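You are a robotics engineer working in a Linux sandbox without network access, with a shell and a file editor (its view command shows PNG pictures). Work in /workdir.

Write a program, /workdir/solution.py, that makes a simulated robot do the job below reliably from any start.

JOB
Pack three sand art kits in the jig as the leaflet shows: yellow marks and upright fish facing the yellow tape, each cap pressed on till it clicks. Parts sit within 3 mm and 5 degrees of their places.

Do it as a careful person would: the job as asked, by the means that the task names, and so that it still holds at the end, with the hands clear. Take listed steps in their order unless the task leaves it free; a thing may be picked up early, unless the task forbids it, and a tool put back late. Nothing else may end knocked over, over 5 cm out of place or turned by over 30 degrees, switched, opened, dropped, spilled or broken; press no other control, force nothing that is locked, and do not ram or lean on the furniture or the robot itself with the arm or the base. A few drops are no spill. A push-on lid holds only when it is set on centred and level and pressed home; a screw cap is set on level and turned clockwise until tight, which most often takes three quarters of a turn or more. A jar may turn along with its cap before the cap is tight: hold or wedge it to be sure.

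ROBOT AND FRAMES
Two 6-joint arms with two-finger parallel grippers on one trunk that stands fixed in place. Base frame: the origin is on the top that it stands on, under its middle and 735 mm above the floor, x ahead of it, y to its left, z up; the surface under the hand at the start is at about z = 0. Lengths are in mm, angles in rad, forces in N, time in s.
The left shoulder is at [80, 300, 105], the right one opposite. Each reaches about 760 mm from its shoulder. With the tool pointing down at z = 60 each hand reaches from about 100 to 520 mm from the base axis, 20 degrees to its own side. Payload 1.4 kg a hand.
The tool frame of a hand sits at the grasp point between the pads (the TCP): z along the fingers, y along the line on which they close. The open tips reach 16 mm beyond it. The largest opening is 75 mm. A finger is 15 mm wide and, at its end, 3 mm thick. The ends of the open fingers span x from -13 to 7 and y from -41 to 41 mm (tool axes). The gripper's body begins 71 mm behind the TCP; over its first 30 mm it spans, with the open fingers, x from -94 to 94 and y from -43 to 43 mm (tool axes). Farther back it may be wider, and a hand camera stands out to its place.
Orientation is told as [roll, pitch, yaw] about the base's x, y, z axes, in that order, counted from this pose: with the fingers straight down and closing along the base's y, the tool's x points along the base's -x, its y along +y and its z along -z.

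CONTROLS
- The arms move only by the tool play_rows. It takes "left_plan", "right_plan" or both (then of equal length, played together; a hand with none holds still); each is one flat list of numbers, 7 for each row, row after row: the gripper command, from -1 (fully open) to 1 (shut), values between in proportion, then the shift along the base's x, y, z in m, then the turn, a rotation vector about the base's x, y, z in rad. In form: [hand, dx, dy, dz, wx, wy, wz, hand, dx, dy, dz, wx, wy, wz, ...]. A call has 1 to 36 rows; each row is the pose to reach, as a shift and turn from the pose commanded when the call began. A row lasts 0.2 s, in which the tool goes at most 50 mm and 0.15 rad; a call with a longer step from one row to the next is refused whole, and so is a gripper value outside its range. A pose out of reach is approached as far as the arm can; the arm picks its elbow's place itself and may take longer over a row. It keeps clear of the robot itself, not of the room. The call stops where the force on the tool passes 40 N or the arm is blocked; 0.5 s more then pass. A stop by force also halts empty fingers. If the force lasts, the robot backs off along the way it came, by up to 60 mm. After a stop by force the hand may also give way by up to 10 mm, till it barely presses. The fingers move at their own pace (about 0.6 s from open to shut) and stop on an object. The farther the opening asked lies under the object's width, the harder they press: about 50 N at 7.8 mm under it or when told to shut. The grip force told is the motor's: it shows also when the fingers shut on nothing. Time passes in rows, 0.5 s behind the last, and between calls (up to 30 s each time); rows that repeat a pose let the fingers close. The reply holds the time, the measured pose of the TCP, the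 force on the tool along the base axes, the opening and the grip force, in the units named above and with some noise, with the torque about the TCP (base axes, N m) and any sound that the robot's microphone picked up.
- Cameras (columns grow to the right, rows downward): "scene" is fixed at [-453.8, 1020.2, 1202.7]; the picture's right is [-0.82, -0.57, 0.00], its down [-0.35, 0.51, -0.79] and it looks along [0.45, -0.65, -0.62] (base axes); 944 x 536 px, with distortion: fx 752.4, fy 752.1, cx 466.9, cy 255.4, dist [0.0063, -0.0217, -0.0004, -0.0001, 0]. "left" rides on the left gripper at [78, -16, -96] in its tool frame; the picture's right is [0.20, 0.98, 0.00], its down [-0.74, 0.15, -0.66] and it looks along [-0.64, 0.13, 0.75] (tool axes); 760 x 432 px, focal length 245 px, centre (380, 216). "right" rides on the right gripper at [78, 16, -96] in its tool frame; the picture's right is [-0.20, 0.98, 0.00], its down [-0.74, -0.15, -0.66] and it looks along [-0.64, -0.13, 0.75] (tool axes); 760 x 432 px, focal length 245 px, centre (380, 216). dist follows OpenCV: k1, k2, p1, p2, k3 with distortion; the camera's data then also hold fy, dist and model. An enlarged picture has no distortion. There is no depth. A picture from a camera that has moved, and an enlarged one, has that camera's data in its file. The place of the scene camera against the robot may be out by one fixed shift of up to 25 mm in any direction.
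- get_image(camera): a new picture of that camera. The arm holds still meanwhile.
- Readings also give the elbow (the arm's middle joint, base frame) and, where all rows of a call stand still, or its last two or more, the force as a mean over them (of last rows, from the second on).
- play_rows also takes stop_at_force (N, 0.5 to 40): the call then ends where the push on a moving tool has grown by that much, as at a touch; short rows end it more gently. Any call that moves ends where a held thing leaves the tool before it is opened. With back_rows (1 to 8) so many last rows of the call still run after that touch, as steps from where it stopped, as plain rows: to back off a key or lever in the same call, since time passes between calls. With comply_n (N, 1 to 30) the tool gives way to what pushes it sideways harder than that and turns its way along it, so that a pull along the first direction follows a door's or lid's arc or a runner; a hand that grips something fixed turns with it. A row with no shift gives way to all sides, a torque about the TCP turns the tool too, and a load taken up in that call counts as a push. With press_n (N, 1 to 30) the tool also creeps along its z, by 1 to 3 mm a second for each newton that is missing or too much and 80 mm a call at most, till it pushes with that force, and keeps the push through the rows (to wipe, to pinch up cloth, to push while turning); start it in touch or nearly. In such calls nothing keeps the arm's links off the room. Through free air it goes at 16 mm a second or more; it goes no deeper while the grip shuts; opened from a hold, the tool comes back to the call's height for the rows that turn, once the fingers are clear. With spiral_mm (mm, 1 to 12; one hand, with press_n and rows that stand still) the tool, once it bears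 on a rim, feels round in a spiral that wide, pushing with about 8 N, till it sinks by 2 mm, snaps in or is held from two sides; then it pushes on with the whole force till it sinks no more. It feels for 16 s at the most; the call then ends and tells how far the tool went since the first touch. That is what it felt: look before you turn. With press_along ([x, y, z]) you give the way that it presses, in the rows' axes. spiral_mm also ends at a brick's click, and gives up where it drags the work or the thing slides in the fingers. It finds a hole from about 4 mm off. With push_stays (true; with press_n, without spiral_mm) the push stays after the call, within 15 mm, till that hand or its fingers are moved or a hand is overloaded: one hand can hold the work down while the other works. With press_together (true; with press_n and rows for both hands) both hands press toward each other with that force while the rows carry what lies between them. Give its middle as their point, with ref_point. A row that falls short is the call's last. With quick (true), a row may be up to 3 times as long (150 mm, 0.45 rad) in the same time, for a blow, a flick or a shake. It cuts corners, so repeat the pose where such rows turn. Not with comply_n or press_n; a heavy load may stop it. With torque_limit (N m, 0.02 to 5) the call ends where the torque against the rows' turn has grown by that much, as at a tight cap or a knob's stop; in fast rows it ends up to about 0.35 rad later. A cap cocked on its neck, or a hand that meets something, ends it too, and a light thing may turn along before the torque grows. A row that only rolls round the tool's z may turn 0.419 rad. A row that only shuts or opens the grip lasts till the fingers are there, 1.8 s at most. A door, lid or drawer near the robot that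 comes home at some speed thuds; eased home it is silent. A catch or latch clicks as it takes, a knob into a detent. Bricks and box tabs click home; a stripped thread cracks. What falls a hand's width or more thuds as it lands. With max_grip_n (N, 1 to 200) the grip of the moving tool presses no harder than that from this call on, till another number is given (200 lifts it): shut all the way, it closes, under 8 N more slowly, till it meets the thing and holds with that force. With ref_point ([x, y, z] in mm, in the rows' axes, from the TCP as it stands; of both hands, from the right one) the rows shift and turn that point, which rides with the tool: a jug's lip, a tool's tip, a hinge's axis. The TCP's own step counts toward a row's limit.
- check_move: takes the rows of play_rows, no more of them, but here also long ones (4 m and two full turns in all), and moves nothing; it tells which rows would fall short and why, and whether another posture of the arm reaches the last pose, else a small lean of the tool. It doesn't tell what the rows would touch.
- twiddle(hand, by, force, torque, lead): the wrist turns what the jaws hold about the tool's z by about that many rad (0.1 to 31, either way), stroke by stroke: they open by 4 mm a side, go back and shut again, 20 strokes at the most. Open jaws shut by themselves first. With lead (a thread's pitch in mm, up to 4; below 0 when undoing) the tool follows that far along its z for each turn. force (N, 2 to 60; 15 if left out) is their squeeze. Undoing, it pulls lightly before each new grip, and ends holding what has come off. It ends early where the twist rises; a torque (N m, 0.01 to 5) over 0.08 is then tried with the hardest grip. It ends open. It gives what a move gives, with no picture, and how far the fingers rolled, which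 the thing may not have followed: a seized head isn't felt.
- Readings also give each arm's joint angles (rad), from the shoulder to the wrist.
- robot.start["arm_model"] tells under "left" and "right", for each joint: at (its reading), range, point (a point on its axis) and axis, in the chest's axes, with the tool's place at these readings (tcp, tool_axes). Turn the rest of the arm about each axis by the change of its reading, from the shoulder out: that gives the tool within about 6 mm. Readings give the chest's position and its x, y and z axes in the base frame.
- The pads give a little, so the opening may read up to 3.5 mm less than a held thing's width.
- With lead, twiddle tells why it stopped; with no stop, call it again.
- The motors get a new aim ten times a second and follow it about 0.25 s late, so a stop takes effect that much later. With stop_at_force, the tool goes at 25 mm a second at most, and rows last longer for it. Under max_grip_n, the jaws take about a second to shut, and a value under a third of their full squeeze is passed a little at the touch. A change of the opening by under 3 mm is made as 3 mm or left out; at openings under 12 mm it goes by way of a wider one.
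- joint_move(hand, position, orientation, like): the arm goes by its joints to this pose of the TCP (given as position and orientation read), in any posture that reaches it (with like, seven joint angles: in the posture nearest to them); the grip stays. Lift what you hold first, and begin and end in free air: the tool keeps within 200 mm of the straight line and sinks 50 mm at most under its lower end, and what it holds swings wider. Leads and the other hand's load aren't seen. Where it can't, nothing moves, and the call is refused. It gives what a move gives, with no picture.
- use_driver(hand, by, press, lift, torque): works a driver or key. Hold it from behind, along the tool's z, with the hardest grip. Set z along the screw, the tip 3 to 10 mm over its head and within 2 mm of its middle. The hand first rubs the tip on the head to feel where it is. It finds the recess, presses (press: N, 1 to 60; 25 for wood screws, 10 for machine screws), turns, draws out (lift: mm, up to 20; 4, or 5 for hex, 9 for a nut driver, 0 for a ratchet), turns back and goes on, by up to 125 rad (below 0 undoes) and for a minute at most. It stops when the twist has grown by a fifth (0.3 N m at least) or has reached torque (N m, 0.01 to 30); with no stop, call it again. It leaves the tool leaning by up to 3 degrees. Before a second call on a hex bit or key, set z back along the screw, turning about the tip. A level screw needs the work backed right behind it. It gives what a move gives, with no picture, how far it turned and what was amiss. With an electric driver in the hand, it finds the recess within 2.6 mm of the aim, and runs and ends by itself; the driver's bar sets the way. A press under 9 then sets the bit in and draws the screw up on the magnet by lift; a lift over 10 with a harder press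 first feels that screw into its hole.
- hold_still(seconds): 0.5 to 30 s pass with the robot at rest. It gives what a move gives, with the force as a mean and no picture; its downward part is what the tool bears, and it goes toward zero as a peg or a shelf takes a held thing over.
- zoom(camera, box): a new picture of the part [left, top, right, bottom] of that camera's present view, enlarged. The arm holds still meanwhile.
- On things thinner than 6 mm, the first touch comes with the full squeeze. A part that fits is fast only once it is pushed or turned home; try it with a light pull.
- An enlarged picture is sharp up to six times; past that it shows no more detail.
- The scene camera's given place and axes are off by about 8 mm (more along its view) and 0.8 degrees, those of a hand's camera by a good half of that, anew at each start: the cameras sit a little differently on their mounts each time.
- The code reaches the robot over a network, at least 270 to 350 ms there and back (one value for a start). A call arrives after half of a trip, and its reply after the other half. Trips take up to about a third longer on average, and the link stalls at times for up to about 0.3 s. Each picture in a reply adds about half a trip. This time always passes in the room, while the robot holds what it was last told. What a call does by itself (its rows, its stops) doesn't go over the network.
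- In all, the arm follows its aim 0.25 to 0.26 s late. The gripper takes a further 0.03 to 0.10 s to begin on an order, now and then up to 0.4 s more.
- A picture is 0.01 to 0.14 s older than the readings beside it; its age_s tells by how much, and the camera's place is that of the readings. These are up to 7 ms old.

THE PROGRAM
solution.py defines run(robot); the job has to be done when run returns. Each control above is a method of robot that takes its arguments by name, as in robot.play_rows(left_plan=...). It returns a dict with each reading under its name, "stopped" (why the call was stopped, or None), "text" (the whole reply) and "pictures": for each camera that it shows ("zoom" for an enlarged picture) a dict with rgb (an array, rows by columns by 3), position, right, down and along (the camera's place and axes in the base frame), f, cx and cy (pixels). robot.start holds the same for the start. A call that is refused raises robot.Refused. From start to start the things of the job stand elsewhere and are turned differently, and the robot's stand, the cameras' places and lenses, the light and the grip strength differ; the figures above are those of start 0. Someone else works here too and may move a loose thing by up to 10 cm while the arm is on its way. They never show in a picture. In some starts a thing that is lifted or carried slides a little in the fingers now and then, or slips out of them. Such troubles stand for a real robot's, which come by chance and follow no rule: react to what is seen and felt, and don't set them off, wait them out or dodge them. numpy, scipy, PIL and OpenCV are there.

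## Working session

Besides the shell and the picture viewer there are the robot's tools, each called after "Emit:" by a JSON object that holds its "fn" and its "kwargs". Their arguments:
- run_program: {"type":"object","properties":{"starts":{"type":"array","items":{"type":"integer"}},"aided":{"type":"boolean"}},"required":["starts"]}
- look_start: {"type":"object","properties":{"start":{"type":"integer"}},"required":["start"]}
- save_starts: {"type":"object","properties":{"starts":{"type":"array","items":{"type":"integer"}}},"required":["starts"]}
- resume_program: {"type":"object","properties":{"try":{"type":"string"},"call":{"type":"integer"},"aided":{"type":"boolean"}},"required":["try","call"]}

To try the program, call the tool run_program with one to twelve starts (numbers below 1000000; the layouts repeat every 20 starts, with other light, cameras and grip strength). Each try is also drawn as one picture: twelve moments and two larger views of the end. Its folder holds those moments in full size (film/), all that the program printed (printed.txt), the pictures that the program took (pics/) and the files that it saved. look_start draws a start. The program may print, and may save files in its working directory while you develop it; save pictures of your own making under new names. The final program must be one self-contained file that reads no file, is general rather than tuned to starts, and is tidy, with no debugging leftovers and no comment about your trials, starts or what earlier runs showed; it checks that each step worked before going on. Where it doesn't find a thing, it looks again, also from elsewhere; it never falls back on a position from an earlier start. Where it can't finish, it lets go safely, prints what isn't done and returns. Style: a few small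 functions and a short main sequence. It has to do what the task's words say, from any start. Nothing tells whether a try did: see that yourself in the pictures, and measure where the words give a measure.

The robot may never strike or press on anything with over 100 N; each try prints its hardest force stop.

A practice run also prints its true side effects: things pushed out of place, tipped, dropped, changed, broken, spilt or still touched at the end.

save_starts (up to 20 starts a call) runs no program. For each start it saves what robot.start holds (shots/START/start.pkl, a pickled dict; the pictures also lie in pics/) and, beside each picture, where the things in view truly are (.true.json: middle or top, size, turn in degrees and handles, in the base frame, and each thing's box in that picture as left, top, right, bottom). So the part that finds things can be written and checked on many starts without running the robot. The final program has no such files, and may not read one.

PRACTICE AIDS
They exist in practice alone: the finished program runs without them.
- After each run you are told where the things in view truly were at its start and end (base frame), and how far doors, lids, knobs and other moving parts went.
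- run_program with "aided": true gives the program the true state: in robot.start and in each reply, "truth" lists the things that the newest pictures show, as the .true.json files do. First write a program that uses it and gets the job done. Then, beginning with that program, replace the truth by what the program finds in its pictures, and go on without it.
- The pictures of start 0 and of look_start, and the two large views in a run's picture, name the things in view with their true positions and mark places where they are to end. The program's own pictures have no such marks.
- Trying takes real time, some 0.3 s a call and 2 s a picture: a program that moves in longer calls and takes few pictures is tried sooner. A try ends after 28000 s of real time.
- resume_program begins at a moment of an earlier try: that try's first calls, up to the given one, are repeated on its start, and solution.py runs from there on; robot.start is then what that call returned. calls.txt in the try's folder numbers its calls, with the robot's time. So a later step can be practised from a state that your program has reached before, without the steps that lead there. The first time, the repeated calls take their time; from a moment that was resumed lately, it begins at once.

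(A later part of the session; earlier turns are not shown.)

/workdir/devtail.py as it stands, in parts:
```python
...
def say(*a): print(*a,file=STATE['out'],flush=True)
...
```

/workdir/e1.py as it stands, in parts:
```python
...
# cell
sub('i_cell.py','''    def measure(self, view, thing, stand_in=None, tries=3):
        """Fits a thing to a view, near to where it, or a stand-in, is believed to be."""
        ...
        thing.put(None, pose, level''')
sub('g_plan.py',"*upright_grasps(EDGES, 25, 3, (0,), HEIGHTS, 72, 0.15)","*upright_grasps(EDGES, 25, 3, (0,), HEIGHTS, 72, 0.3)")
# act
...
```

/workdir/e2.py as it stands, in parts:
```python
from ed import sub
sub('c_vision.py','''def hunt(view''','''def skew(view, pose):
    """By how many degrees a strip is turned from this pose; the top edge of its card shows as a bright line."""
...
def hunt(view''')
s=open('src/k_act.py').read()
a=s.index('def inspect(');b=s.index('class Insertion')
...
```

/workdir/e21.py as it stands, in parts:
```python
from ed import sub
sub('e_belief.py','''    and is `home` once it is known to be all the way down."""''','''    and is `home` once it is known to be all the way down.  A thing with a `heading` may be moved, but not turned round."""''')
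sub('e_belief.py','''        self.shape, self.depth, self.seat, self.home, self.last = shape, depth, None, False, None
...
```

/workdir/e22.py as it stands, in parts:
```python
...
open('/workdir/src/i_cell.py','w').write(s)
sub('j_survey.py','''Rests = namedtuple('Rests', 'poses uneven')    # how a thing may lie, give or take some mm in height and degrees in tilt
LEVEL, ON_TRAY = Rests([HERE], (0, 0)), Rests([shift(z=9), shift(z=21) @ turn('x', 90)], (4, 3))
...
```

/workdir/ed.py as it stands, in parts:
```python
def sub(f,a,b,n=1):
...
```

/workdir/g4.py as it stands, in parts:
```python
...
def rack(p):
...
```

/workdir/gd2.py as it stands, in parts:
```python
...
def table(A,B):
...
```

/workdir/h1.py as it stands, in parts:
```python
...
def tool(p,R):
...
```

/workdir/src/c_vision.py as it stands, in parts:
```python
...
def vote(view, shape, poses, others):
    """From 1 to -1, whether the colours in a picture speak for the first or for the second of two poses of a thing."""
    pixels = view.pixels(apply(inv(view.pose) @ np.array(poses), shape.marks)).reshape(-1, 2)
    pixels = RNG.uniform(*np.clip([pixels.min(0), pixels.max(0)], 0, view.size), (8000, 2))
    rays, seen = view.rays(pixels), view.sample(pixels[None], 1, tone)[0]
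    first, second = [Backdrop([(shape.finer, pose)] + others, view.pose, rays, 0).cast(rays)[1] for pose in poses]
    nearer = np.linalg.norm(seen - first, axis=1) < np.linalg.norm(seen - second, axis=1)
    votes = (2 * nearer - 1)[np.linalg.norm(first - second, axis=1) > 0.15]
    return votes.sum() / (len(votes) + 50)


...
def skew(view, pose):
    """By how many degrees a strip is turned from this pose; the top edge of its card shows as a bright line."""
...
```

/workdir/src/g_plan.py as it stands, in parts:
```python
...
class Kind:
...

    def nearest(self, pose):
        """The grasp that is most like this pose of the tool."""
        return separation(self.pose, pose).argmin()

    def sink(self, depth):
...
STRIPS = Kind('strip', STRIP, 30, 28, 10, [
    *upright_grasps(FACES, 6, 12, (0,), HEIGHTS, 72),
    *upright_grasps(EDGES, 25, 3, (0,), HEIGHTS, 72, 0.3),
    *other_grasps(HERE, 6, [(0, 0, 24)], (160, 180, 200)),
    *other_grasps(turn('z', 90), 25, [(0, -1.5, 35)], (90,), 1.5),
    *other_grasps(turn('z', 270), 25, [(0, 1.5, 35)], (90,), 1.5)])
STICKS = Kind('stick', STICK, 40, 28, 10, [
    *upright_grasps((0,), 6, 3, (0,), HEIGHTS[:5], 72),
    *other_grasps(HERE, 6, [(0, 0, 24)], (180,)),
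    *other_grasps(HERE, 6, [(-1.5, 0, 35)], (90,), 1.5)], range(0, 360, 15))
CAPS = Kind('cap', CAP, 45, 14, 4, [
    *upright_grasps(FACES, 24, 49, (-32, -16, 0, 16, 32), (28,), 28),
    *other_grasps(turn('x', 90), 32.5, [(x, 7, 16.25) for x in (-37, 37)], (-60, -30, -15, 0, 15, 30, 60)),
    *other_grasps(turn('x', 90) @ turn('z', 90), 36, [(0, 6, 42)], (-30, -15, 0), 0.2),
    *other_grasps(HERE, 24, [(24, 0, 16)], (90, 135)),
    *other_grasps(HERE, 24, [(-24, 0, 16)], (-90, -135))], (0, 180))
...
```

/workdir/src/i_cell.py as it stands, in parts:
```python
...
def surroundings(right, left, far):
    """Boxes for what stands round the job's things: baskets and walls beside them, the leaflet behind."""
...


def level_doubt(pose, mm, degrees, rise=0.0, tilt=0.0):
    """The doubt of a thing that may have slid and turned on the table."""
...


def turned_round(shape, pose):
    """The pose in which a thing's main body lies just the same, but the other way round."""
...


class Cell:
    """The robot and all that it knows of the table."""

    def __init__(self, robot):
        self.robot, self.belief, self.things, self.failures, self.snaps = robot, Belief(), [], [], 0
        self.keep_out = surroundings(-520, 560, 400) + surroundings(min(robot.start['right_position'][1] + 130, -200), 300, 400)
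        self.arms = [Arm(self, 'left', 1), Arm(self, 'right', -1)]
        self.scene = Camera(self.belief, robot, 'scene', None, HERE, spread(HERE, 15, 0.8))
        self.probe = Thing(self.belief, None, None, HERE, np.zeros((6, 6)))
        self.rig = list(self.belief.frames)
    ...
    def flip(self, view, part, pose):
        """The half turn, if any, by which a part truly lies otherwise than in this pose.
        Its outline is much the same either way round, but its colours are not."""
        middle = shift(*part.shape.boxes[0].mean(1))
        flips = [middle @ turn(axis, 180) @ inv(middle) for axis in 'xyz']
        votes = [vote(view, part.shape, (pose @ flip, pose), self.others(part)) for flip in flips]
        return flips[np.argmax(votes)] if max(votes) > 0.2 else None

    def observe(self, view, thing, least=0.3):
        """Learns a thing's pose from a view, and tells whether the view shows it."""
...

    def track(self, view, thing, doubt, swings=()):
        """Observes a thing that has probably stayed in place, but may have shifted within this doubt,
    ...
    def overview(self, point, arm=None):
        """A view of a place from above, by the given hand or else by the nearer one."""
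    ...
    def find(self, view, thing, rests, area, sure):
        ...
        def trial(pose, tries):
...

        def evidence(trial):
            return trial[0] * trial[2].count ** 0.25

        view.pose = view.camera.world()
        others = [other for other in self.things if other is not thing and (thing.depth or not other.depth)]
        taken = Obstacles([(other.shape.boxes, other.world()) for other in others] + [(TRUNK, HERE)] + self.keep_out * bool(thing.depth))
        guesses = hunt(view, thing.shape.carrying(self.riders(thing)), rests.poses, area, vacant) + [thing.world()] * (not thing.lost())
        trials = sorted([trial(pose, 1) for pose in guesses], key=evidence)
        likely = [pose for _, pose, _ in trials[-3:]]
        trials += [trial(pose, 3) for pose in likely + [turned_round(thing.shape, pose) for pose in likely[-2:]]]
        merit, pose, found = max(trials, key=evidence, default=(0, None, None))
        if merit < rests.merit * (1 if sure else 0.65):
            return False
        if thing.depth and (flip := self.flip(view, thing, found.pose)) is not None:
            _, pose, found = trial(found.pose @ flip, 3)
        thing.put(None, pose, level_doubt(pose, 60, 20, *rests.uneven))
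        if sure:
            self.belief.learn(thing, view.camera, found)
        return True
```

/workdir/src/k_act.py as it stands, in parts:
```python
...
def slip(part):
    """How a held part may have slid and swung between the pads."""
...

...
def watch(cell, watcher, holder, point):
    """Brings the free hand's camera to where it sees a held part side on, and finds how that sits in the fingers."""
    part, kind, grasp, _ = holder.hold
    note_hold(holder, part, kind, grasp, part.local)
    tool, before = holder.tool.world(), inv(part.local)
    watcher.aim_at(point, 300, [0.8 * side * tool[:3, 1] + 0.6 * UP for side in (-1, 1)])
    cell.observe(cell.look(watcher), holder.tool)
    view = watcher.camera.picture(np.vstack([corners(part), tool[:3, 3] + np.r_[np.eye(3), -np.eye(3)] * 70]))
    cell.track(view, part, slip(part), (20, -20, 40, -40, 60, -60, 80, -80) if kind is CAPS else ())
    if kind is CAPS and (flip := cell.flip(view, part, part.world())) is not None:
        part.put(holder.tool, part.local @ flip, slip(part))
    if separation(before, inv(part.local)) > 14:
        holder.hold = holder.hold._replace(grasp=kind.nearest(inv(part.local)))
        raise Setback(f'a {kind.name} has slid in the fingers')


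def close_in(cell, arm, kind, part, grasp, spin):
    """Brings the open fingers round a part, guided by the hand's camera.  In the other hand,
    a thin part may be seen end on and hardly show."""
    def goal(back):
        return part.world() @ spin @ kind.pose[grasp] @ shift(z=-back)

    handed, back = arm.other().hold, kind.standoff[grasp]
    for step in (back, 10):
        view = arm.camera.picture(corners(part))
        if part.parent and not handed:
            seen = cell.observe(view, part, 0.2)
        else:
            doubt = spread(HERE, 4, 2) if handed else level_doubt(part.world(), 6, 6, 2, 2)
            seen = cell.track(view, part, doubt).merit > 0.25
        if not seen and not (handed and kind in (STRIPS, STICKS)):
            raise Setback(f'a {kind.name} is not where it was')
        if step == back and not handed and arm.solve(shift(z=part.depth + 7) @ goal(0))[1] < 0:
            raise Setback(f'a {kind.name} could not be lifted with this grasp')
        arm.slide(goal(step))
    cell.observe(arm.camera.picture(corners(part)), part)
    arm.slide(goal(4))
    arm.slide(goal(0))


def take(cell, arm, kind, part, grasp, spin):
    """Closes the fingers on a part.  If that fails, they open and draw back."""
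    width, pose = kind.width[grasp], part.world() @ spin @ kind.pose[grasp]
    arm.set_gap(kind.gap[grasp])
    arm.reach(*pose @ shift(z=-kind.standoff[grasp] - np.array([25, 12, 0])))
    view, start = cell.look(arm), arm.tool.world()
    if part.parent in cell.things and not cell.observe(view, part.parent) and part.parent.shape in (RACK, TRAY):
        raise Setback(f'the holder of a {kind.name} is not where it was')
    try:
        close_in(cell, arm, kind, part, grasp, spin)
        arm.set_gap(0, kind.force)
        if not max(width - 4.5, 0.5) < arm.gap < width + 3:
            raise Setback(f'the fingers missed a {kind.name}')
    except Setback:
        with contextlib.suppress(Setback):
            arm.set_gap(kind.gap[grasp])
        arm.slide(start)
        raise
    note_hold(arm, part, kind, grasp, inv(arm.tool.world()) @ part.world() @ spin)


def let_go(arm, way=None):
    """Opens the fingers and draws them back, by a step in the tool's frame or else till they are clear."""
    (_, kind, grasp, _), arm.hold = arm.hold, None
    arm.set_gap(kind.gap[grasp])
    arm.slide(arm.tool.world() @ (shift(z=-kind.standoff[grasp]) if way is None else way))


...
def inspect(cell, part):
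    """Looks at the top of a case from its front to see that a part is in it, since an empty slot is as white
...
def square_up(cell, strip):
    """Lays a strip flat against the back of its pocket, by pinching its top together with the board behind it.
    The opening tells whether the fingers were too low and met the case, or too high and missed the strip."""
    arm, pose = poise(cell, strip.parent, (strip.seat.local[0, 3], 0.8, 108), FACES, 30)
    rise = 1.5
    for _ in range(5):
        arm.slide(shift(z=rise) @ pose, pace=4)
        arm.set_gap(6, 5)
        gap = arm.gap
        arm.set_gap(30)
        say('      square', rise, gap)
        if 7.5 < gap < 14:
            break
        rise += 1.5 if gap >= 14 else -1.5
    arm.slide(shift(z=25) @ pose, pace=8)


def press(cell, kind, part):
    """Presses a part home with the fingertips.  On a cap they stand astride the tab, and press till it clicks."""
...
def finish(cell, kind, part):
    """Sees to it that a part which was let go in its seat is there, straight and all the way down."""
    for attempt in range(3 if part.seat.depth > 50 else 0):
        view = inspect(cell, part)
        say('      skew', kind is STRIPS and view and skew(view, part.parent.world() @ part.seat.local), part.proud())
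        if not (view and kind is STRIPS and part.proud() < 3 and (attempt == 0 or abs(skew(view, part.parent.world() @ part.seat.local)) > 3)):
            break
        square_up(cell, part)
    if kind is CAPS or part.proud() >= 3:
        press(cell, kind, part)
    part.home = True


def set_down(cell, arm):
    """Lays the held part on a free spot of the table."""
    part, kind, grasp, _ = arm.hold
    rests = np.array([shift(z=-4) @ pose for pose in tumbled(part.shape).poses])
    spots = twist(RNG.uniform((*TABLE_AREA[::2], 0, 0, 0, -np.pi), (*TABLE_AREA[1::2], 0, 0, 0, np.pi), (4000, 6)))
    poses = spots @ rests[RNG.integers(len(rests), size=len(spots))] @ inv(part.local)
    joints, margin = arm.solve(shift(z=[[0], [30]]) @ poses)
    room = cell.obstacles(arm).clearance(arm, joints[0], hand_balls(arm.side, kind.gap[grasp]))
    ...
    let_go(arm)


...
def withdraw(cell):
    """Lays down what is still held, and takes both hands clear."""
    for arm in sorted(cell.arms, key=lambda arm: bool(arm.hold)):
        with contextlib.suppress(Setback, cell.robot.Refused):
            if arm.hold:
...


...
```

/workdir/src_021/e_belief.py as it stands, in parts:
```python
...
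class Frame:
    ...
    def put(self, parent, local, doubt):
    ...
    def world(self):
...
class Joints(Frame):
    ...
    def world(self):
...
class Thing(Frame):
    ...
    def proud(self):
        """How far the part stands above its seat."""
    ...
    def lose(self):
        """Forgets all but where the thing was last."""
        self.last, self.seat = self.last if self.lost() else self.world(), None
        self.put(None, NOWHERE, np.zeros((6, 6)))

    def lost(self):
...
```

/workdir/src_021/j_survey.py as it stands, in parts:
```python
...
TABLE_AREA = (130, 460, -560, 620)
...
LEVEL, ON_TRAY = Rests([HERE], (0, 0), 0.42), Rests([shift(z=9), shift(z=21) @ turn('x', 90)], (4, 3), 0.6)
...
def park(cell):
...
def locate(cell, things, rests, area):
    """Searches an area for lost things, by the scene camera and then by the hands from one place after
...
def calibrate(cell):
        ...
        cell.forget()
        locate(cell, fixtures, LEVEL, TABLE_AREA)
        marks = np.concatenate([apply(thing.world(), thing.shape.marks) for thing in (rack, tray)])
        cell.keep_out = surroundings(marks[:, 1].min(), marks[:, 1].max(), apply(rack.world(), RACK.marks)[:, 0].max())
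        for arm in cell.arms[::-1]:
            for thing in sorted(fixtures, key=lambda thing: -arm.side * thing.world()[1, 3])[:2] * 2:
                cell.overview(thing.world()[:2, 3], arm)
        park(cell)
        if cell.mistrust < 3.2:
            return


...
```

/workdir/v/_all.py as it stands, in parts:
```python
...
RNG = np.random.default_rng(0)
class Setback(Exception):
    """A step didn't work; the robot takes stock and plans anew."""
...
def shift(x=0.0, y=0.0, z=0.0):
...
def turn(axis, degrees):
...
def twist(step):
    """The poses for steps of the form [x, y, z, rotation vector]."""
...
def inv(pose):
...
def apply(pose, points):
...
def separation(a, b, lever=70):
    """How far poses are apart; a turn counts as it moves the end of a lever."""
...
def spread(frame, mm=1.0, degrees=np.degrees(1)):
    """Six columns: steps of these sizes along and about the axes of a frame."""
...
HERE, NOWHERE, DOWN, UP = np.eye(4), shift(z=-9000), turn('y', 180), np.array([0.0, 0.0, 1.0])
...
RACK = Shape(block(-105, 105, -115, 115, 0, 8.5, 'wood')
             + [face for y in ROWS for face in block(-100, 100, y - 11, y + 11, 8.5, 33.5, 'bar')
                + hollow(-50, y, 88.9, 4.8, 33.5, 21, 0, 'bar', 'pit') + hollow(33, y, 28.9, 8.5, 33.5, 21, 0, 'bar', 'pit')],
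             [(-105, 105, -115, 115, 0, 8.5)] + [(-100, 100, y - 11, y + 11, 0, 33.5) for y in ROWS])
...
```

```bash
cd /workdir && cat > p1.py <<'EOF'
from ed import sub
sub('k_act.py','''    for attempt in range(3 if part.seat.depth > 50 else 0):
        view = inspect(cell, part)
        say('      skew', kind is STRIPS and view and skew(view, part.parent.world() @ part.seat.local), part.proud())
        if not (view and kind is STRIPS and part.proud() < 3 and (attempt == 0 or abs(skew(view, part.parent.world() @ part.seat.local)) > 3)):
            break
        square_up(cell, part)
    if kind is CAPS or part.proud() >= 3:
        press(cell, kind, part)
    part.home = True
''','''    for _ in range(5):
        view = part.seat.depth > 50 and inspect(cell, part)
        say('      skew', kind is STRIPS and view and skew(view, part.parent.world() @ part.seat.local), part.proud())
        if part.proud() >= 3 or (kind is CAPS and not part.home):
            press(cell, kind, part)
        elif kind is STRIPS and view and abs(skew(view, part.parent.world() @ part.seat.local)) > 3:
            square_up(cell, part)
        else:
            break
    else:
        print(f'A {kind.name} may not sit right in its place.')
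    part.home = True
''')
sub('e_belief.py','''self.last, self.seat = self.last if self.lost() else self.world(), None''','''self.last, self.seat, self.home = self.last if self.lost() else self.world(), None, False''')
sub('i_cell.py','''class Cell:
''','''def levelled(pose, like):
    """A thing's pose when it lies as in `like`, but is slid and turned on the table to where it is in `pose`."""
    change = pose @ inv(like)
    yaw = np.arctan2(change[1, 0] - change[0, 1], change[0, 0] + change[1, 1])
    return shift(*pose[:2, 3]) @ turn('z', np.degrees(yaw)) @ shift(*-like[:2, 3]) @ like


class Cell:
''')
sub('i_cell.py','''        likely = [pose for _, pose, _ in trials[-3:]]
        trials += [trial(pose, 3) for pose in likely + [turned_round(thing.shape, pose) for pose in likely[-2:]]]
''','''        likely = [levelled(found.pose, pose) for _, pose, found in trials[-3:]]
        trials = [trial(pose, 3) for pose in likely + [turned_round(thing.shape, pose) for pose in likely[-2:]]]
''')
sub('i_cell.py','''        thing.put(None, pose, level_doubt(pose, 60, 20, *rests.uneven))
''','''        pose = pose if sure else levelled(found.pose, pose)
        thing.put(None, pose, level_doubt(pose, 60, 20, *rests.uneven))
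''')
sub('i_cell.py','if max(votes) > 0.2 else None','if max(votes) > 0.25 else None')
sub('c_vision.py','(len(votes) + 50)','(len(votes) + 150)')
sub('j_survey.py','''        locate(cell, fixtures, LEVEL, TABLE_AREA)
        marks = np.concatenate([apply(thing.world(), thing.shape.marks) for thing in (rack, tray)])
        cell.keep_out = surroundings(marks[:, 1].min(), marks[:, 1].max(), apply(rack.world(), RACK.marks)[:, 0].max())
        for arm in cell.arms[::-1]:
            for thing in sorted(fixtures, key=lambda thing: -arm.side * thing.world()[1, 3])[:2] * 2:
                cell.overview(thing.world()[:2, 3], arm)
        park(cell)
        if cell.mistrust < 3.2:
            return
''','''        with contextlib.suppress(Setback):
            locate(cell, fixtures, LEVEL, TABLE_AREA)
            marks = np.concatenate([apply(thing.world(), thing.shape.marks) for thing in (rack, tray)])
            cell.keep_out = surroundings(marks[:, 1].min(), marks[:, 1].max(), apply(rack.world(), RACK.marks)[:, 0].max())
            for arm in cell.arms[::-1]:
                for thing in sorted(fixtures, key=lambda thing: -arm.side * thing.world()[1, 3])[:2] * 2:
                    cell.overview(thing.world()[:2, 3], arm)
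            park(cell)
            if cell.mistrust < 3.2:
                return
    if any(thing.lost() for thing in fixtures):
        raise Setback('the jig, the rack or the tray is not to be seen')
''')
sub('k_act.py','''    if kind is CAPS and (flip := cell.flip(view, part, part.world())) is not None:
        part.put(holder.tool, part.local @ flip, slip(part))
''','')
sub('k_act.py','kind.nearest(inv(part.local))','kind.nearest(inv(part.local), grasp)')
sub('g_plan.py','''    def nearest(self, pose):
        """The grasp that is most like this pose of the tool."""
        return separation(self.pose, pose).argmin()
''','''    def nearest(self, pose, grasp):
        """Of the grasps as wide as this one, the one that is most like a pose of the tool."""
        return np.where(self.width == self.width[grasp], separation(self.pose, pose), np.inf).argmin()
''')
sub('k_act.py','''        if part.parent and not handed:
            seen = cell.observe(view, part, 0.2)
        else:
            doubt = spread(HERE, 4, 2) if handed else level_doubt(part.world(), 6, 6, 2, 2)
            seen = cell.track(view, part, doubt).merit > 0.25
        if not seen and not (handed and kind in (STRIPS, STICKS)):
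            raise''','''        if handed:
            seen = cell.track(view, part, spread(HERE, 4, 2)).merit > 0.25 or kind in (STRIPS, STICKS)
        elif part.parent:
            seen = cell.observe(view, part, 0.2)
        else:
            found = cell.track(view, part, level_doubt(part.world(), 6, 6, 2, 2))
            seen = found.merit > 0.25 and cell.flip(view, part, found.pose) is None
        if not seen:
            raise''')
sub('k_act.py','''    spots = twist(RNG.uniform((*TABLE_AREA[::2], 0, 0, 0, -np.pi), (*TABLE_AREA[1::2], 0, 0, 0, np.pi), (4000, 6)))
''','''    spots = twist(RNG.uniform((130, 0, 0, 0, 0, -np.pi), (460, 500, 0, 0, 0, np.pi), (4000, 6)) * (1, arm.side, 1, 1, 1, 1))
''')
sub('k_act.py','''"""Lays the held part on a free spot of the table."""''','''"""Lays the held part on a free spot on the arm's side of the table."""''')
sub('k_act.py','''    for arm in sorted(cell.arms, key=lambda arm: bool(arm.hold)):
        with contextlib''','''    for arm in sorted(cell.arms, key=lambda arm: bool(arm.hold)) * 3:
        with contextlib''')
EOF
python p1.py && ./build.sh && ls && ls runs 2>/dev/null | tail -3; ls -d */ | head -40
```

```text
1818 solution.py
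__pycache__
an1.py
build.sh
d1.py
d2.py
d3.py
d4.py
dev.py
devtail.py
dry.py
e1.py
e19.py
e2.py
e20.py
e21.py
e22.py
e3.py
ed.py
ev.py
exp2.py
exp3.py
exp4.py
exp5.py
exp_base.py
f1.py
f2.py
f3.py
fin.py
fin2.py
fl.py
fp.py
fq.py
g1.py
g10.py
g11.py
g2.py
g3.py
g4.py
g5.py
g6.py
g7.py
g8.py
g9.py
gd.py
gd2.py
h1.py
h2.py
h3.py
h4.py
ho.py
jt.py
k1.py
kin.py
lg.py
m1.py
m2.py
m3.py
m4.py
m5.py
mem.py
mock.py
mockall.sh
mv.py
p1.py
p2.py
p3.py
pic.py
pics
pk.py
pr.py
pres.py
rel.py
rep.py
rows.py
runs
s2.py
sheet.py
shots
sl.py
solution.py
src
src_017
src_018
src_021
src_old
src_pre19
st.py
start0
su.py
sv.py
sv2.py
t1.py
t2.py
t3.py
tr.py
ts.py
v
vt.py
wv.py
yawtr.py
023_start51
023_start52
023_start53
__pycache__/
pics/
runs/
shots/
src/
src_017/
src_018/
src_021/
src_old/
src_pre19/
start0/
v/
```

```bash
cd /workdir && ls runs/023_start51; grep -n -A75 '>> put' runs/023_start51/log.txt | sed -n '1,110p' | cut -c1-190
```

```text
calls.txt
film
film.png
log.pkl
log.txt
pics
printed.txt
solution.py
130:>> put left case 91
131-#69 t=230 left rows=22 d=[-11.91 -39.03  57.16] p=[280.6  96.2 202.6] f=[ 0.3 -0.9  0.3] gap=21.4  
132-#70 t=235 left rows=22 d=[ -28.17 -181.38  -44.2 ] p=[252.5 -84.8 157.1] f=[ 0.4  1.  -1.7] gap=21.4  
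133-#71 get_image {'camera': 'left'}
134-    fit[361] JIG merit 0.92 n 300 sh 0.24 step [ 4.22 -2.73  2.46 -0.48 -0.56 -0.46] sd [2.62 2.32 2.   0.55 0.55 0.59]
135-    fit[362] RACK merit 0.67 n 300 sh 0.71 step [ 1.98 -5.52  4.18 -0.74 -0.59 -0.11] sd [1.85 2.99 2.86 0.46 0.43 0.54]
136-    fit[363] JIG merit 0.92 n 300 sh 0.24 step [ 0.37  0.02  0.08  0.01 -0.02  0.04] sd [0.73 0.38 0.89 0.15 0.26 0.22]
137-#72 t=240 right rows=17 d=[ -68.86   73.98 -460.  ] p=[ 295.1 -228.8  164.5] f=[0.  0.1 0.9] gap=74.9  
138-#73 get_image {'camera': 'right'}
139-    fit[367] JIG merit 0.86 n 300 sh 0.72 step [-1.17  3.49  0.72  0.29  0.59 -0.26] sd [3.68 2.73 2.41 0.67 0.66 0.63]
140-    fit[368] TRAY merit 0.52 n 187 sh 0.43 step [-0.44  1.91  0.78  0.1   0.15  0.01] sd [2.13 3.01 1.65 0.28 0.31 0.85]
141-    fit[369] fingers merit 0.37 n 156 sh 0.81 step [ 2.19  0.62  0.17  0.18 -0.48 -0.09] sd [1.23 1.21 1.11 0.31 0.37 0.37]
142-#74 zoom {'camera': 'right', 'box': [310, 53, 664, 254]}
143-    fit[371] CASE merit 0.71 n 300 sh 0.56 step [ 3.46 -1.5  -1.14 -1.44 -0.43 -0.06] sd [1.7  1.48 1.29 0.68 0.85 0.7 ]
144-#75 t=243 left rows=1 d=[ 0.49 -1.07 -7.73] p=[253.1 -87.3 149.8] f=[-0.6 -1.2 -0.8] gap=21.4  
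145-#76 zoom {'camera': 'right', 'box': [303, 15, 594, 180]}
146-    fit[375] JIG merit 0.80 n 300 sh 0.68 step [-0.09  0.44 -0.82  0.29 -0.02 -0.15] sd [0.75 0.85 0.54 0.24 0.22 0.32]
147-    fit[376] CASE merit 0.58 n 300 sh 0.41 step [-0.05  1.23  1.45  0.35 -0.17  0.05] sd [0.56 0.67 0.49 0.43 0.29 0.49]
148-    fit[377] CASE merit 0.59 n 300 sh 0.41 step [-0.04  0.65  1.87  0.13 -0.27  0.07] sd [11.87  0.81  6.81  0.35  7.    0.41]
149-#77 zoom {'camera': 'left', 'box': [220, 90, 546, 275]}
150-    fit[379] JIG merit 0.79 n 227 sh 0.12 step [-0.12 -0.03  0.42  0.04 -0.01  0.03] sd [0.71 0.64 0.63 0.18 0.24 0.25]
151-    fit[380] CASE merit 0.72 n 300 sh 0.70 step [-0.3   0.16 -0.88  0.41 -0.1  -0.01] sd [0.5  0.55 0.51 0.36 0.26 0.38]
152-      poke [0. 0. 0. 0. 0. 0.] tilt 0.0
153-#78 t=246 left rows=2 d=[ -0.3    1.22 -10.76] p=[253.3 -87.  137.6] f=[ 0.4  2.  -0.7] gap=21.4  
154-#79 zoom {'camera': 'right', 'box': [299, 7, 590, 172]}
155-    fit[384] JIG merit 0.79 n 300 sh 0.65 step [-0.07  0.08 -0.42  0.2  -0.04 -0.08] sd [0.44 0.54 0.34 0.18 0.16 0.24]
156-    fit[385] CASE merit 0.58 n 300 sh 0.43 step [-0.78  0.66  0.18  0.26 -0.08 -0.08] sd [0.6  0.67 0.54 0.33 0.25 0.31]
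157-    fit[386] CASE merit 0.58 n 300 sh 0.43 step [-0.79  0.61  0.22  0.31 -0.12 -0.16] sd [11.89  0.77  6.81  0.36  7.01  0.39]
158-#80 zoom {'camera': 'left', 'box': [219, 89, 546, 276]}
159-    fit[388] JIG merit 0.67 n 247 sh 0.13 step [ 0.17  0.18  0.34  0.03 -0.13  0.09] sd [0.57 0.54 0.45 0.22 0.24 0.24]
160-    fit[389] CASE merit 0.73 n 300 sh 0.70 step [-0.07  0.38 -0.26  0.4  -0.    0.09] sd [0.35 0.27 0.29 0.18 0.2  0.18]
161-#81 t=250 left rows=2 d=[-0.14  0.95 -2.65] p=[251.9 -87.  135. ] f=[ 0.3 -3.5  0.9] gap=21.4  
162-      lag -4 [] [0.08003311266908072] lead [0.75 1.87 1.39]
163-#82 t=251 left rows=2 d=[ 1.19  1.01 -4.09] p=[253.8 -85.8 131.8] f=[ 0.2 -1.9  0.7] gap=21.4  
164-      lag 0 [] [0.8920886545417629] lead [0.04 1.69 0.5 ]
165-#83 t=253 left rows=3 d=[-0.74 -0.12 -9.9 ] p=[253.3 -85.2 131.2] f=[-0.8 -2.   4.5] gap=21.4  
166-      lag 9 [] [9.320371629907877] lead [-0.2   0.97 -8.81]
167-#84 t=254 left rows=4 d=[ 0.2  -0.97 11.81] p=[253.7 -85.3 136.2] f=[-0.1  1.8 -1.4] gap=21.4  
168-#85 t=255 left rows=2 d=[-0.66 -0.75 11.7 ] p=[253.6 -85.9 147.1] f=[-0.5  4.2 -1.6] gap=21.4  
169-      poke [ 0.88  0.07 -0.    0.   -0.   -0.01] tilt 0.0
170-#86 t=257 left rows=2 d=[ 0.17  0.2  -8.27] p=[252.8 -86.1 136.4] f=[-0.6  0.8 -0.9] gap=21.4  
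171-#87 zoom {'camera': 'right', 'box': [300, 6, 591, 171]}
172-    fit[403] JIG merit 0.79 n 300 sh 0.66 step [-0.08  0.02 -0.23  0.1  -0.04 -0.03] sd [0.43 0.48 0.31 0.15 0.14 0.22]
173-    fit[404] CASE merit 0.57 n 300 sh 0.43 step [-1.6   0.1   0.06  0.12  0.32  0.06] sd [1.11 1.13 0.98 0.42 0.38 0.41]
174-    fit[405] CASE merit 0.57 n 300 sh 0.43 step [-1.67 -0.11  0.18  0.02  0.38  0.1 ] sd [11.93  1.18  6.85  0.46  7.01  0.47]
175-#88 zoom {'camera': 'left', 'box': [218, 88, 546, 275]}
176-    fit[407] JIG merit 0.61 n 243 sh 0.14 step [ 0.05  0.26  0.25  0.02 -0.13  0.02] sd [0.57 0.66 0.45 0.31 0.26 0.32]
177-    fit[408] CASE merit 0.72 n 300 sh 0.70 step [-0.07  0.22 -0.14  0.24  0.06  0.12] sd [0.28 0.23 0.23 0.15 0.17 0.14]
178-#89 t=260 left rows=2 d=[ 1.65  0.75 -1.49] p=[252.7 -86.3 133.8] f=[ 0.5 -2.   0.3] gap=21.4  
179-      lag -4 [] [-1.09661695717471] lead [2.72 1.35 3.54]
180-#90 t=261 left rows=1 d=[ 1.68  0.99 -2.92] p=[254.7 -85.5 131.7] f=[-0.7  1.5 -1.3] gap=21.4  
181-      lag 0 [] [0.8195074117806733] lead [2.4  1.53 2.73]
182-#91 t=262 left rows=3 d=[-0.36  0.24 -9.83] p=[254.3 -84.7 131.5] f=[-1.  -1.6  3.7] gap=21.4  
183-      lag 9 [] [9.64099022999651] lead [ 2.44  0.98 -6.9 ]
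184-#92 t=264 left rows=4 d=[-2.44 -0.98  9.9 ] p=[253.9 -84.5 133.9] f=[-1.  -0.8 -0.8] gap=21.4  
185-#93 t=265 left rows=3 d=[ 0.41 -0.91 13.99] p=[253.2 -86.  147. ] f=[ 0.1  1.4 -1.2] gap=21.4  
186-      poke [ 0.11  1.2  -0.    0.    0.   -0.01] tilt 0.0
187-#94 t=267 left rows=2 d=[ 0.03  1.69 -8.19] p=[252.9 -85.4 138.6] f=[ 0.4 -3.5  0.9] gap=21.4  
188-#95 zoom {'camera': 'right', 'box': [300, 8, 591, 174]}
189-    fit[422] JIG merit 0.80 n 300 sh 0.66 step [-0.3  -0.3  -0.5   0.03  0.03 -0.06] sd [0.46 0.47 0.33 0.14 0.14 0.21]
190-    fit[423] CASE merit 0.58 n 300 sh 0.43 step [ 0.62  0.88 -0.54  0.16  0.23  0.05] sd [1.07 1.07 0.93 0.42 0.37 0.39]
191-    fit[424] CASE merit 0.58 n 300 sh 0.43 step [ 0.61  1.08 -0.65  0.23  0.29  0.12] sd [11.93  1.13  6.85  0.47  7.01  0.46]
192-#96 zoom {'camera': 'left', 'box': [219, 92, 546, 278]}
193-    fit[426] JIG merit 0.92 n 175 sh 0.09 step [-0.65 -0.98  0.5  -0.15 -0.02 -0.22] sd [0.55 0.67 0.44 0.34 0.25 0.32]
194-    fit[427] CASE merit 0.72 n 300 sh 0.70 step [-0.01  0.16 -0.1   0.18  0.06  0.13] sd [0.24 0.21 0.19 0.14 0.15 0.11]
195-#97 t=270 left rows=1 d=[-0.92 -0.2  -2.99] p=[253.3 -83.8 133.9] f=[-0.5  2.8 -1.5] gap=21.4  
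196-      lag -4 [] [-1.6502652976313124] lead [-0.99 -0.71  1.92]
197-#98 t=271 left rows=1 d=[-1.34 -1.74 -2.33] p=[251.9 -85.6 132.5] f=[-0.3 -2.6 -0.1] gap=21.4  
198-      lag 0 [] [0.9413551623955124] lead [-0.93 -0.65  1.  ]
199-#99 t=272 left rows=3 d=[ 0.04  0.13 -9.95] p=[252.8 -85.9 131. ] f=[ 0.3 -1.4  3.6] gap=21.4  
200-      lag 9 [] [8.522713037403843] lead [-1.79 -0.22 -7.45]
201-#100 t=274 left rows=4 d=[ 1.79  0.22 10.45] p=[253.2 -85.7 134.4] f=[-0.5  1.  -1.2] gap=21.4  
202-#101 t=275 left rows=3 d=[-1.24  0.14 14.14] p=[250.7 -86.1 148.1] f=[-1.1  2.2 -2. ] gap=21.4  
203-      poke [-0.07  2.36 -0.    0.    0.    0.  ] tilt 0.0
204-#102 t=276 left rows=2 d=[ 0.9   1.77 -8.68] p=[252.6 -85.2 140.9] f=[-0.6  3.4 -2. ] gap=21.4  
205-#103 zoom {'camera': 'right', 'box': [302, 10, 591, 175]}
--
243:>> put left case 91
244-#120 t=334 left rows=17 d=[ 17.   -57.96 -19.61] p=[319.9 143.4 233.8] f=[-2.5  1.1 -3.4] gap=21.4  
245-#121 t=338 left rows=16 d=[ 29.64 -59.37  -1.59] p=[348.2  84.9 232.6] f=[-0.3  0.6 -0.6] gap=21.4  
246-#122 t=343 left rows=16 d=[   9.5  -155.76  -60.3 ] p=[358.8 -68.3 172.8] f=[ 1.6 -2.9  1.7] gap=21.4  
247-#123 get_image {'camera': 'left'}
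248-    fit[537] JIG merit 0.86 n 105 sh 0.14 step [ 1.12 -0.43 -0.45 -0.01 -0.05  0.41] sd [2.41 2.52 1.85 0.54 0.53 0.62]
249-    fit[538] RACK merit 0.69 n 300 sh 0.92 step [ 0.62 -1.6   6.35 -0.15 -0.82 -0.14] sd [1.34 2.51 3.25 0.45 0.45 0.47]
250-    fit[539] TRAY merit 0.80 n 300 sh 0.80 step [2.16 0.42 0.26 0.01 0.03 0.13] sd [2.4  2.45 1.88 0.27 0.17 0.57]
251-    fit[540] JIG merit 0.86 n 107 sh 0.14 step [ 0.12  0.03 -0.03 -0.    0.03  0.06] sd [0.58 0.47 0.47 0.09 0.23 0.22]
252-#124 t=347 right rows=13 d=[  76.33   44.98 -303.74] p=[ 443.2 -259.3  317.7] f=[2.5 0.3 1.5] gap=74.9  
253-#125 t=351 right rows=13 d=[ -42.83   16.42 -110.93] p=[ 398.5 -241.8  204.4] f=[ 2.  -1.7  0.2] gap=74.9  
254-#126 get_image {'camera': 'right'}
255-    fit[546] JIG merit 0.83 n 300 sh 0.98 step [-0.64  1.05 -0.07 -0.01  0.15 -0.14] sd [3.33 2.73 2.64 0.55 0.58 0.59]
256-    fit[547] TRAY merit 0.69 n 94 sh 0.08 step [-0.1   1.23  1.22  0.06  0.15 -0.14] sd [1.04 1.81 2.03 0.29 0.31 0.38]
257-    fit[548] fingers merit 0.61 n 279 sh 0.78 step [-0.17  0.06 -0.13  0.    0.05  0.02] sd [1.   1.04 1.31 0.26 0.37 0.26]
258-#127 zoom {'camera': 'right', 'box': [89, 0, 459, 210]}
259-    fit[550] CASE merit 0.80 n 300 sh 0.65 step [-2.21  2.39  1.26  1.33  1.9   0.51] sd [1.56 1.31 1.39 0.66 0.85 0.64]
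260-#128 t=354 left rows=4 d=[  3.23   2.27 -24.43] p=[360.  -70.2 144.6] f=[ 2.1 -4.9  1.3] gap=21.4  
261-#129 zoom {'camera': 'right', 'box': [213, 50, 428, 172]}
262-    fit[554] JIG merit 0.77 n 300 sh 0.36 step [ 0.45 -0.92  0.25 -0.31  0.22 -0.42] sd [0.66 0.65 0.68 0.2  0.22 0.23]
263-    fit[555] CASE merit 0.74 n 300 sh 0.48 step [-0.93  0.18 -0.54  0.34  0.39 -0.19] sd [1.13 1.16 1.01 0.42 0.43 0.49]
264-#130 zoom {'camera': 'left', 'box': [214, 91, 544, 278]}
265-    fit[557] JIG merit 0.87 n 224 sh 0.12 step [-0.94 -0.37  0.27 -0.09  0.18 -0.17] sd [0.71 0.86 0.75 0.24 0.29 0.33]
266-    fit[558] CASE merit 0.84 n 300 sh 0.70 step [-0.23 -0.38 -0.31 -0.22  0.02  0.06] sd [0.37 0.38 0.57 0.23 0.25 0.28]
267-      poke [0. 0. 0. 0. 0. 0.] tilt 0.0
268-#131 t=357 left rows=1 d=[ 1.57  2.38 -4.81] p=[360.6 -69.1 138.5] f=[ 1.7 -4.4  0.2] gap=21.4  
269-#132 zoom {'camera': 'right', 'box': [218, 54, 429, 174]}
270-    fit[562] JIG merit 0.79 n 300 sh 0.36 step [-0.29 -0.25  0.22 -0.15  0.14 -0.14] sd [0.44 0.5  0.5  0.16 0.18 0.2 ]
271-    fit[563] CASE merit 0.72 n 300 sh 0.47 step [-0.33  0.22  0.29  0.12  0.05 -0.08] sd [0.69 0.7  0.66 0.28 0.29 0.29]
272-#133 zoom {'camera': 'left', 'box': [215, 93, 542, 279]}
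273-    fit[565] JIG merit 0.87 n 224 sh 0.12 step [-0.51  0.17  0.12  0.01  0.11  0.02] sd [0.5  0.6  0.67 0.22 0.26 0.24]
274-    fit[566] CASE merit 0.85 n 300 sh 0.69 step [-0.09 -0.16 -0.07 -0.11  0.01  0.04] sd [0.27 0.22 0.3  0.14 0.18 0.16]
275-#134 t=359 left rows=1 d=[ 1.    1.26 -3.02] p=[362.5 -66.8 136.6] f=[-1.1  2.5 -2.2] gap=21.4  
```

```bash
cd /workdir && python rep.py 023_start51 384 385 388 389
```

```text
(no output)
```

View /workdir/v/a.png

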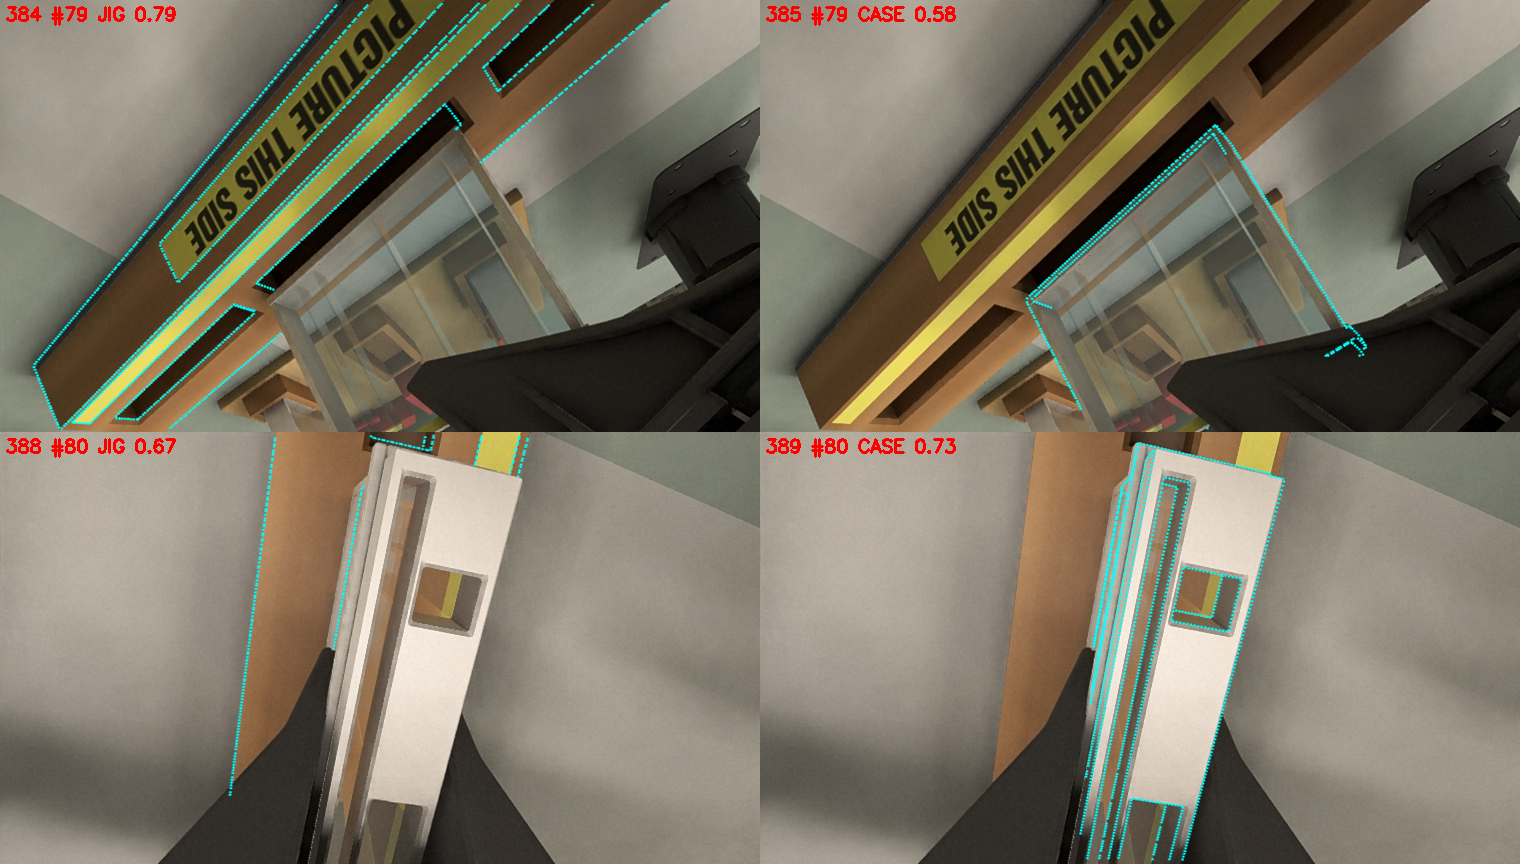

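```bash
cd /workdir && for r in 019_start18 021_start38; do echo == $r; cat runs/$r/printed.txt | cut -c1-700; grep -n -B14 -A3 'slipped out' runs/$r/log.txt | grep -v 'fit\[' | cut -c1-170 | head -30; grep 'find' runs/$r/log.txt | grep CASE | cut -c1-200 | head -8; done; grep -l 'slipped out' runs/*/printed.txt
```

```text
== 019_start18
Gave up: a case would not go in.  Not packed: 1 x case, 3 x board, 3 x strip, 3 x stick, 3 x cap.
cpu 438 calls 723 ['#192 a part slipped out of the fingers', '#223 no case can be brought to its place', '#236 no case can be brought to its place', '#252 no case can be brought to its place', '#307 no case can be brought to its place', '#346 a case has slid in the fingers', '#377 the fingers missed a case', '#412 the fingers missed a case', '#479 the fingers missed a case', '#511 the fingers missed a case', '#542 the fingers missed a case', '#624 a case would not go in', '#716 a case would not go in']
314-#183 zoom {'camera': 'right', 'box': [176, 27, 567, 250]}
316-#184 t=446 right rows=3 d=[ 7.27 34.47  6.82] p=[376.1  27.2 348. ] f=[-0.3  0.2  1.1] gap=47.0  
317-#185 zoom {'camera': 'right', 'box': [150, 37, 597, 291]}
319-#186 t=448 right rows=1 d=[0.56 6.62 1.43] p=[376.9  33.8 349.5] f=[ 0.9  0.  -0.9] gap=47.0  
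320-#187 t=449 right rows=1 d=[0.29 3.99 0.68] p=[376.9  38.4 350.1] f=[-0.3 -0.9 -2.4] gap=47.0  
321-#188 t=452 right rows=1 d=[0. 0. 0.] p=[377.3  38.8 350.6] f=[ 0.  -0.1  0.1] gap=21.6 {'max_grip_n': 40} 
322-#189 t=453 left rows=1 d=[0. 0. 0.] p=[391.1 102.8 351.1] f=[ 0.8 -0.9  0.4] gap=43.4 {'max_grip_n': 200} 
323-#190 t=455 left rows=6 d=[-37.84  65.55  24.05] p=[353.9 169.3 377.1] f=[-0.4 -1.5 -1.4] gap=43.4  
324->> put right case 31
325-#191 t=460 left rows=18 d=[  6.55 134.58 246.68] p=[356.9 304.4 623.5] f=[-1.1  0.1 -2.8] gap=43.4  
326-#192 t=464 right rows=15 d=[-132.06  -14.5  -158.1 ] p=[280.2  42.8 210.8] f=[ 1.   0.4 -0.7] gap=0.0  {'stopped': 'stopped in row 13 (right hand): the held thing lef
327-   TEXT heard: thud | stopped in row 13 (right hand): the held thing left the tool; the commanded pose is now the measured one
328:!! SETBACK a part slipped out of the fingers
329->> take_stock  case
330-#193 t=468 right rows=15 d=[  77.33 -341.62  421.5 ] p=[ 361.  -295.   630.7] f=[ 1.1 -0.7 -2. ] gap=0.0  
331-#194 t=473 right rows=20 d=[-130.95  160.35 -395.96] p=[ 230.2 -139.6  237. ] f=[2.1 0.2 2. ] gap=0.0  
    find scene CASE True [(0.52, 692), (0.46, 688), (0.45, 690), (0.44, 682)] [120.3  -64.43   5.  ] 9.1 [0. 0. 1.]
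    find right CASE False [(0.41, 719), (0.4, 715), (0.32, 714), (0.32, 710)] [120.3  -64.43   5.  ] 9.1 [0. 0. 1.]
    find left CASE True [(0.29, 731), (0.23, 741), (0.22, 742), (0.22, 740)] [285.37 213.48  54.  ] -59.7 [ 1.  0. -0.]
    find left CASE False [(0.39, 766), (0.36, 765), (0.36, 763), (0.31, 769)] [285.37 213.48  54.  ] -59.7 [ 1.  0. -0.]
    find left CASE True [(0.54, 785), (0.52, 776), (0.51, 786), (0.5, 789)] [574.85  53.72  54.  ] -148.9 [ 1.  0. -0.]
    find left CASE True [(0.71, 806), (0.69, 808), (0.58, 807), (0.57, 809)] [542.35  55.67  53.55] -120.2 [-1.    0.06  0.03]
    find left CASE True [(0.58, 897), (0.58, 893), (0.56, 900), (0.55, 908)] [441.77 -84.91  54.61] 78.9 [ 0.98 -0.04 -0.18]
    find right CASE True [(0.6, 1005), (0.6, 998), (0.59, 1006), (0.57, 1004)] [449.17 -84.42  57.02] 133.1 [ 0.88  0.36 -0.32]
== 021_start38
Gave up: no case can be brought to its place.  Not packed: 1 x case, 3 x board, 3 x strip, 3 x stick, 3 x cap.
cpu 460 rss 690 ['#197 a part slipped out of the fingers', '#222 no case can be brought to its place', '#237 no case can be brought to its place', '#253 no case can be brought to its place', '#307 no case can be brought to its place', '#325 no case can be brought to its place', '#338 no case can be brought to its place', '#354 no case can be brought to its place', '#413 no case can be brought to its place', '#429 no case can be brought to its place', '#442 no case can be brought to its place', '#457 no case can be brought to its place', '#504 no case can be brought to its place']
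326-#188 zoom {'camera': 'right', 'box': [160, 17, 568, 249]}
328-#189 t=465 right rows=3 d=[ 8.66 34.28  5.54] p=[363.1   6.1 294.4] f=[ 0.6 -2.  -2.1] gap=46.7  
329-#190 zoom {'camera': 'right', 'box': [122, 24, 590, 290]}
331-#191 t=467 right rows=1 d=[1.79 6.66 3.09] p=[364.9  12.3 298.3] f=[-2.2 -2.  -0.8] gap=46.7  
332-#192 t=468 right rows=1 d=[ 0.74  4.43 -0.24] p=[366.5  17.7 299.2] f=[-0.4 -0.5 -2.8] gap=46.7  
333-#193 t=470 right rows=1 d=[0. 0. 0.] p=[366.7  18.3 297.9] f=[ 0.3 -1.2  0.2] gap=21.8 {'max_grip_n': 40} 
334-#194 t=471 left rows=1 d=[0. 0. 0.] p=[381.2  82.1 298.1] f=[ 0.  -0.1 -0.3] gap=43.5 {'max_grip_n': 200} 
335-#195 t=473 left rows=6 d=[-33.8   67.6   24.42] p=[349.2 149.1 316.7] f=[-0.5 -1.4 -1. ] gap=43.5  
336->> put right case 31
337-#196 t=478 left rows=19 d=[ 12.23 154.72 306.89] p=[360.4 303.8 621.2] f=[-0.1  0.9  2. ] gap=43.5  
338-#197 t=482 right rows=18 d=[ -96.41   25.6  -107.17] p=[297.2  50.4 206.8] f=[ 0.  -0.5  1. ] gap=0.0  {'stopped': 'stopped in row 14 (right hand): the held thing lef
339-   TEXT heard: thud | stopped in row 14 (right hand): the held thing left the tool; the commanded pose is now the measured one
340:!! SETBACK a part slipped out of the fingers
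341->> take_stock  case
342-#198 t=486 right rows=17 d=[  60.29 -349.5   425.94] p=[ 358.1 -301.3  634.7] f=[ 0.7  1.8 -3.1] gap=0.0  
343-#199 t=490 right rows=14 d=[ -40.79  141.51 -235.  ] p=[ 317.  -157.7  400.6] f=[0.  0.4 2.7] gap=0.0  
    find scene CASE False [(0.0, 742), (0.0, 741), (0.0, 740), (0.0, 739)] [    0.     0. -9000.] 0.0 [0. 0. 1.]
    find left CASE False [(0.34, 762), (0.3, 764), (0.29, 754), (0.28, 763)] [    0.     0. -9000.] 0.0 [0. 0. 1.]
    find left CASE True [(0.82, 788), (0.78, 782), (0.68, 787), (0.61, 786)] [385.5   73.07  16.4 ] -9.4 [-0.  1.  0.]
    find left CASE True [(0.87, 808), (0.86, 811), (0.86, 810), (0.86, 800)] [382.93  88.28  27.66] -6.7 [-0.01  0.98 -0.2 ]
    find left CASE True [(0.9, 909), (0.89, 907), (0.89, 906), (0.85, 908)] [381.39  85.29  34.03] -6.3 [-0.    0.97 -0.25]
    find left CASE True [(0.88, 1009), (0.88, 1006), (0.88, 1001), (0.87, 1008)] [381.28  86.58  31.73] -6.1 [-0.    0.97 -0.24]
    find left CASE True [(0.84, 1293), (0.84, 1292), (0.84, 1290), (0.84, 1285)] [382.94  83.29  33.22] -6.7 [-0.01  0.97 -0.25]
    find left CASE True [(0.84, 1398), (0.84, 1395), (0.61, 1397), (0.61, 1390)] [382.77  83.31  34.12] -6.5 [ 0.    0.97 -0.24]
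runs/013_start5/printed.txt
runs/017_start3/printed.txt
runs/019_start18/printed.txt
runs/021_start35/printed.txt
runs/021_start38/printed.txt
```

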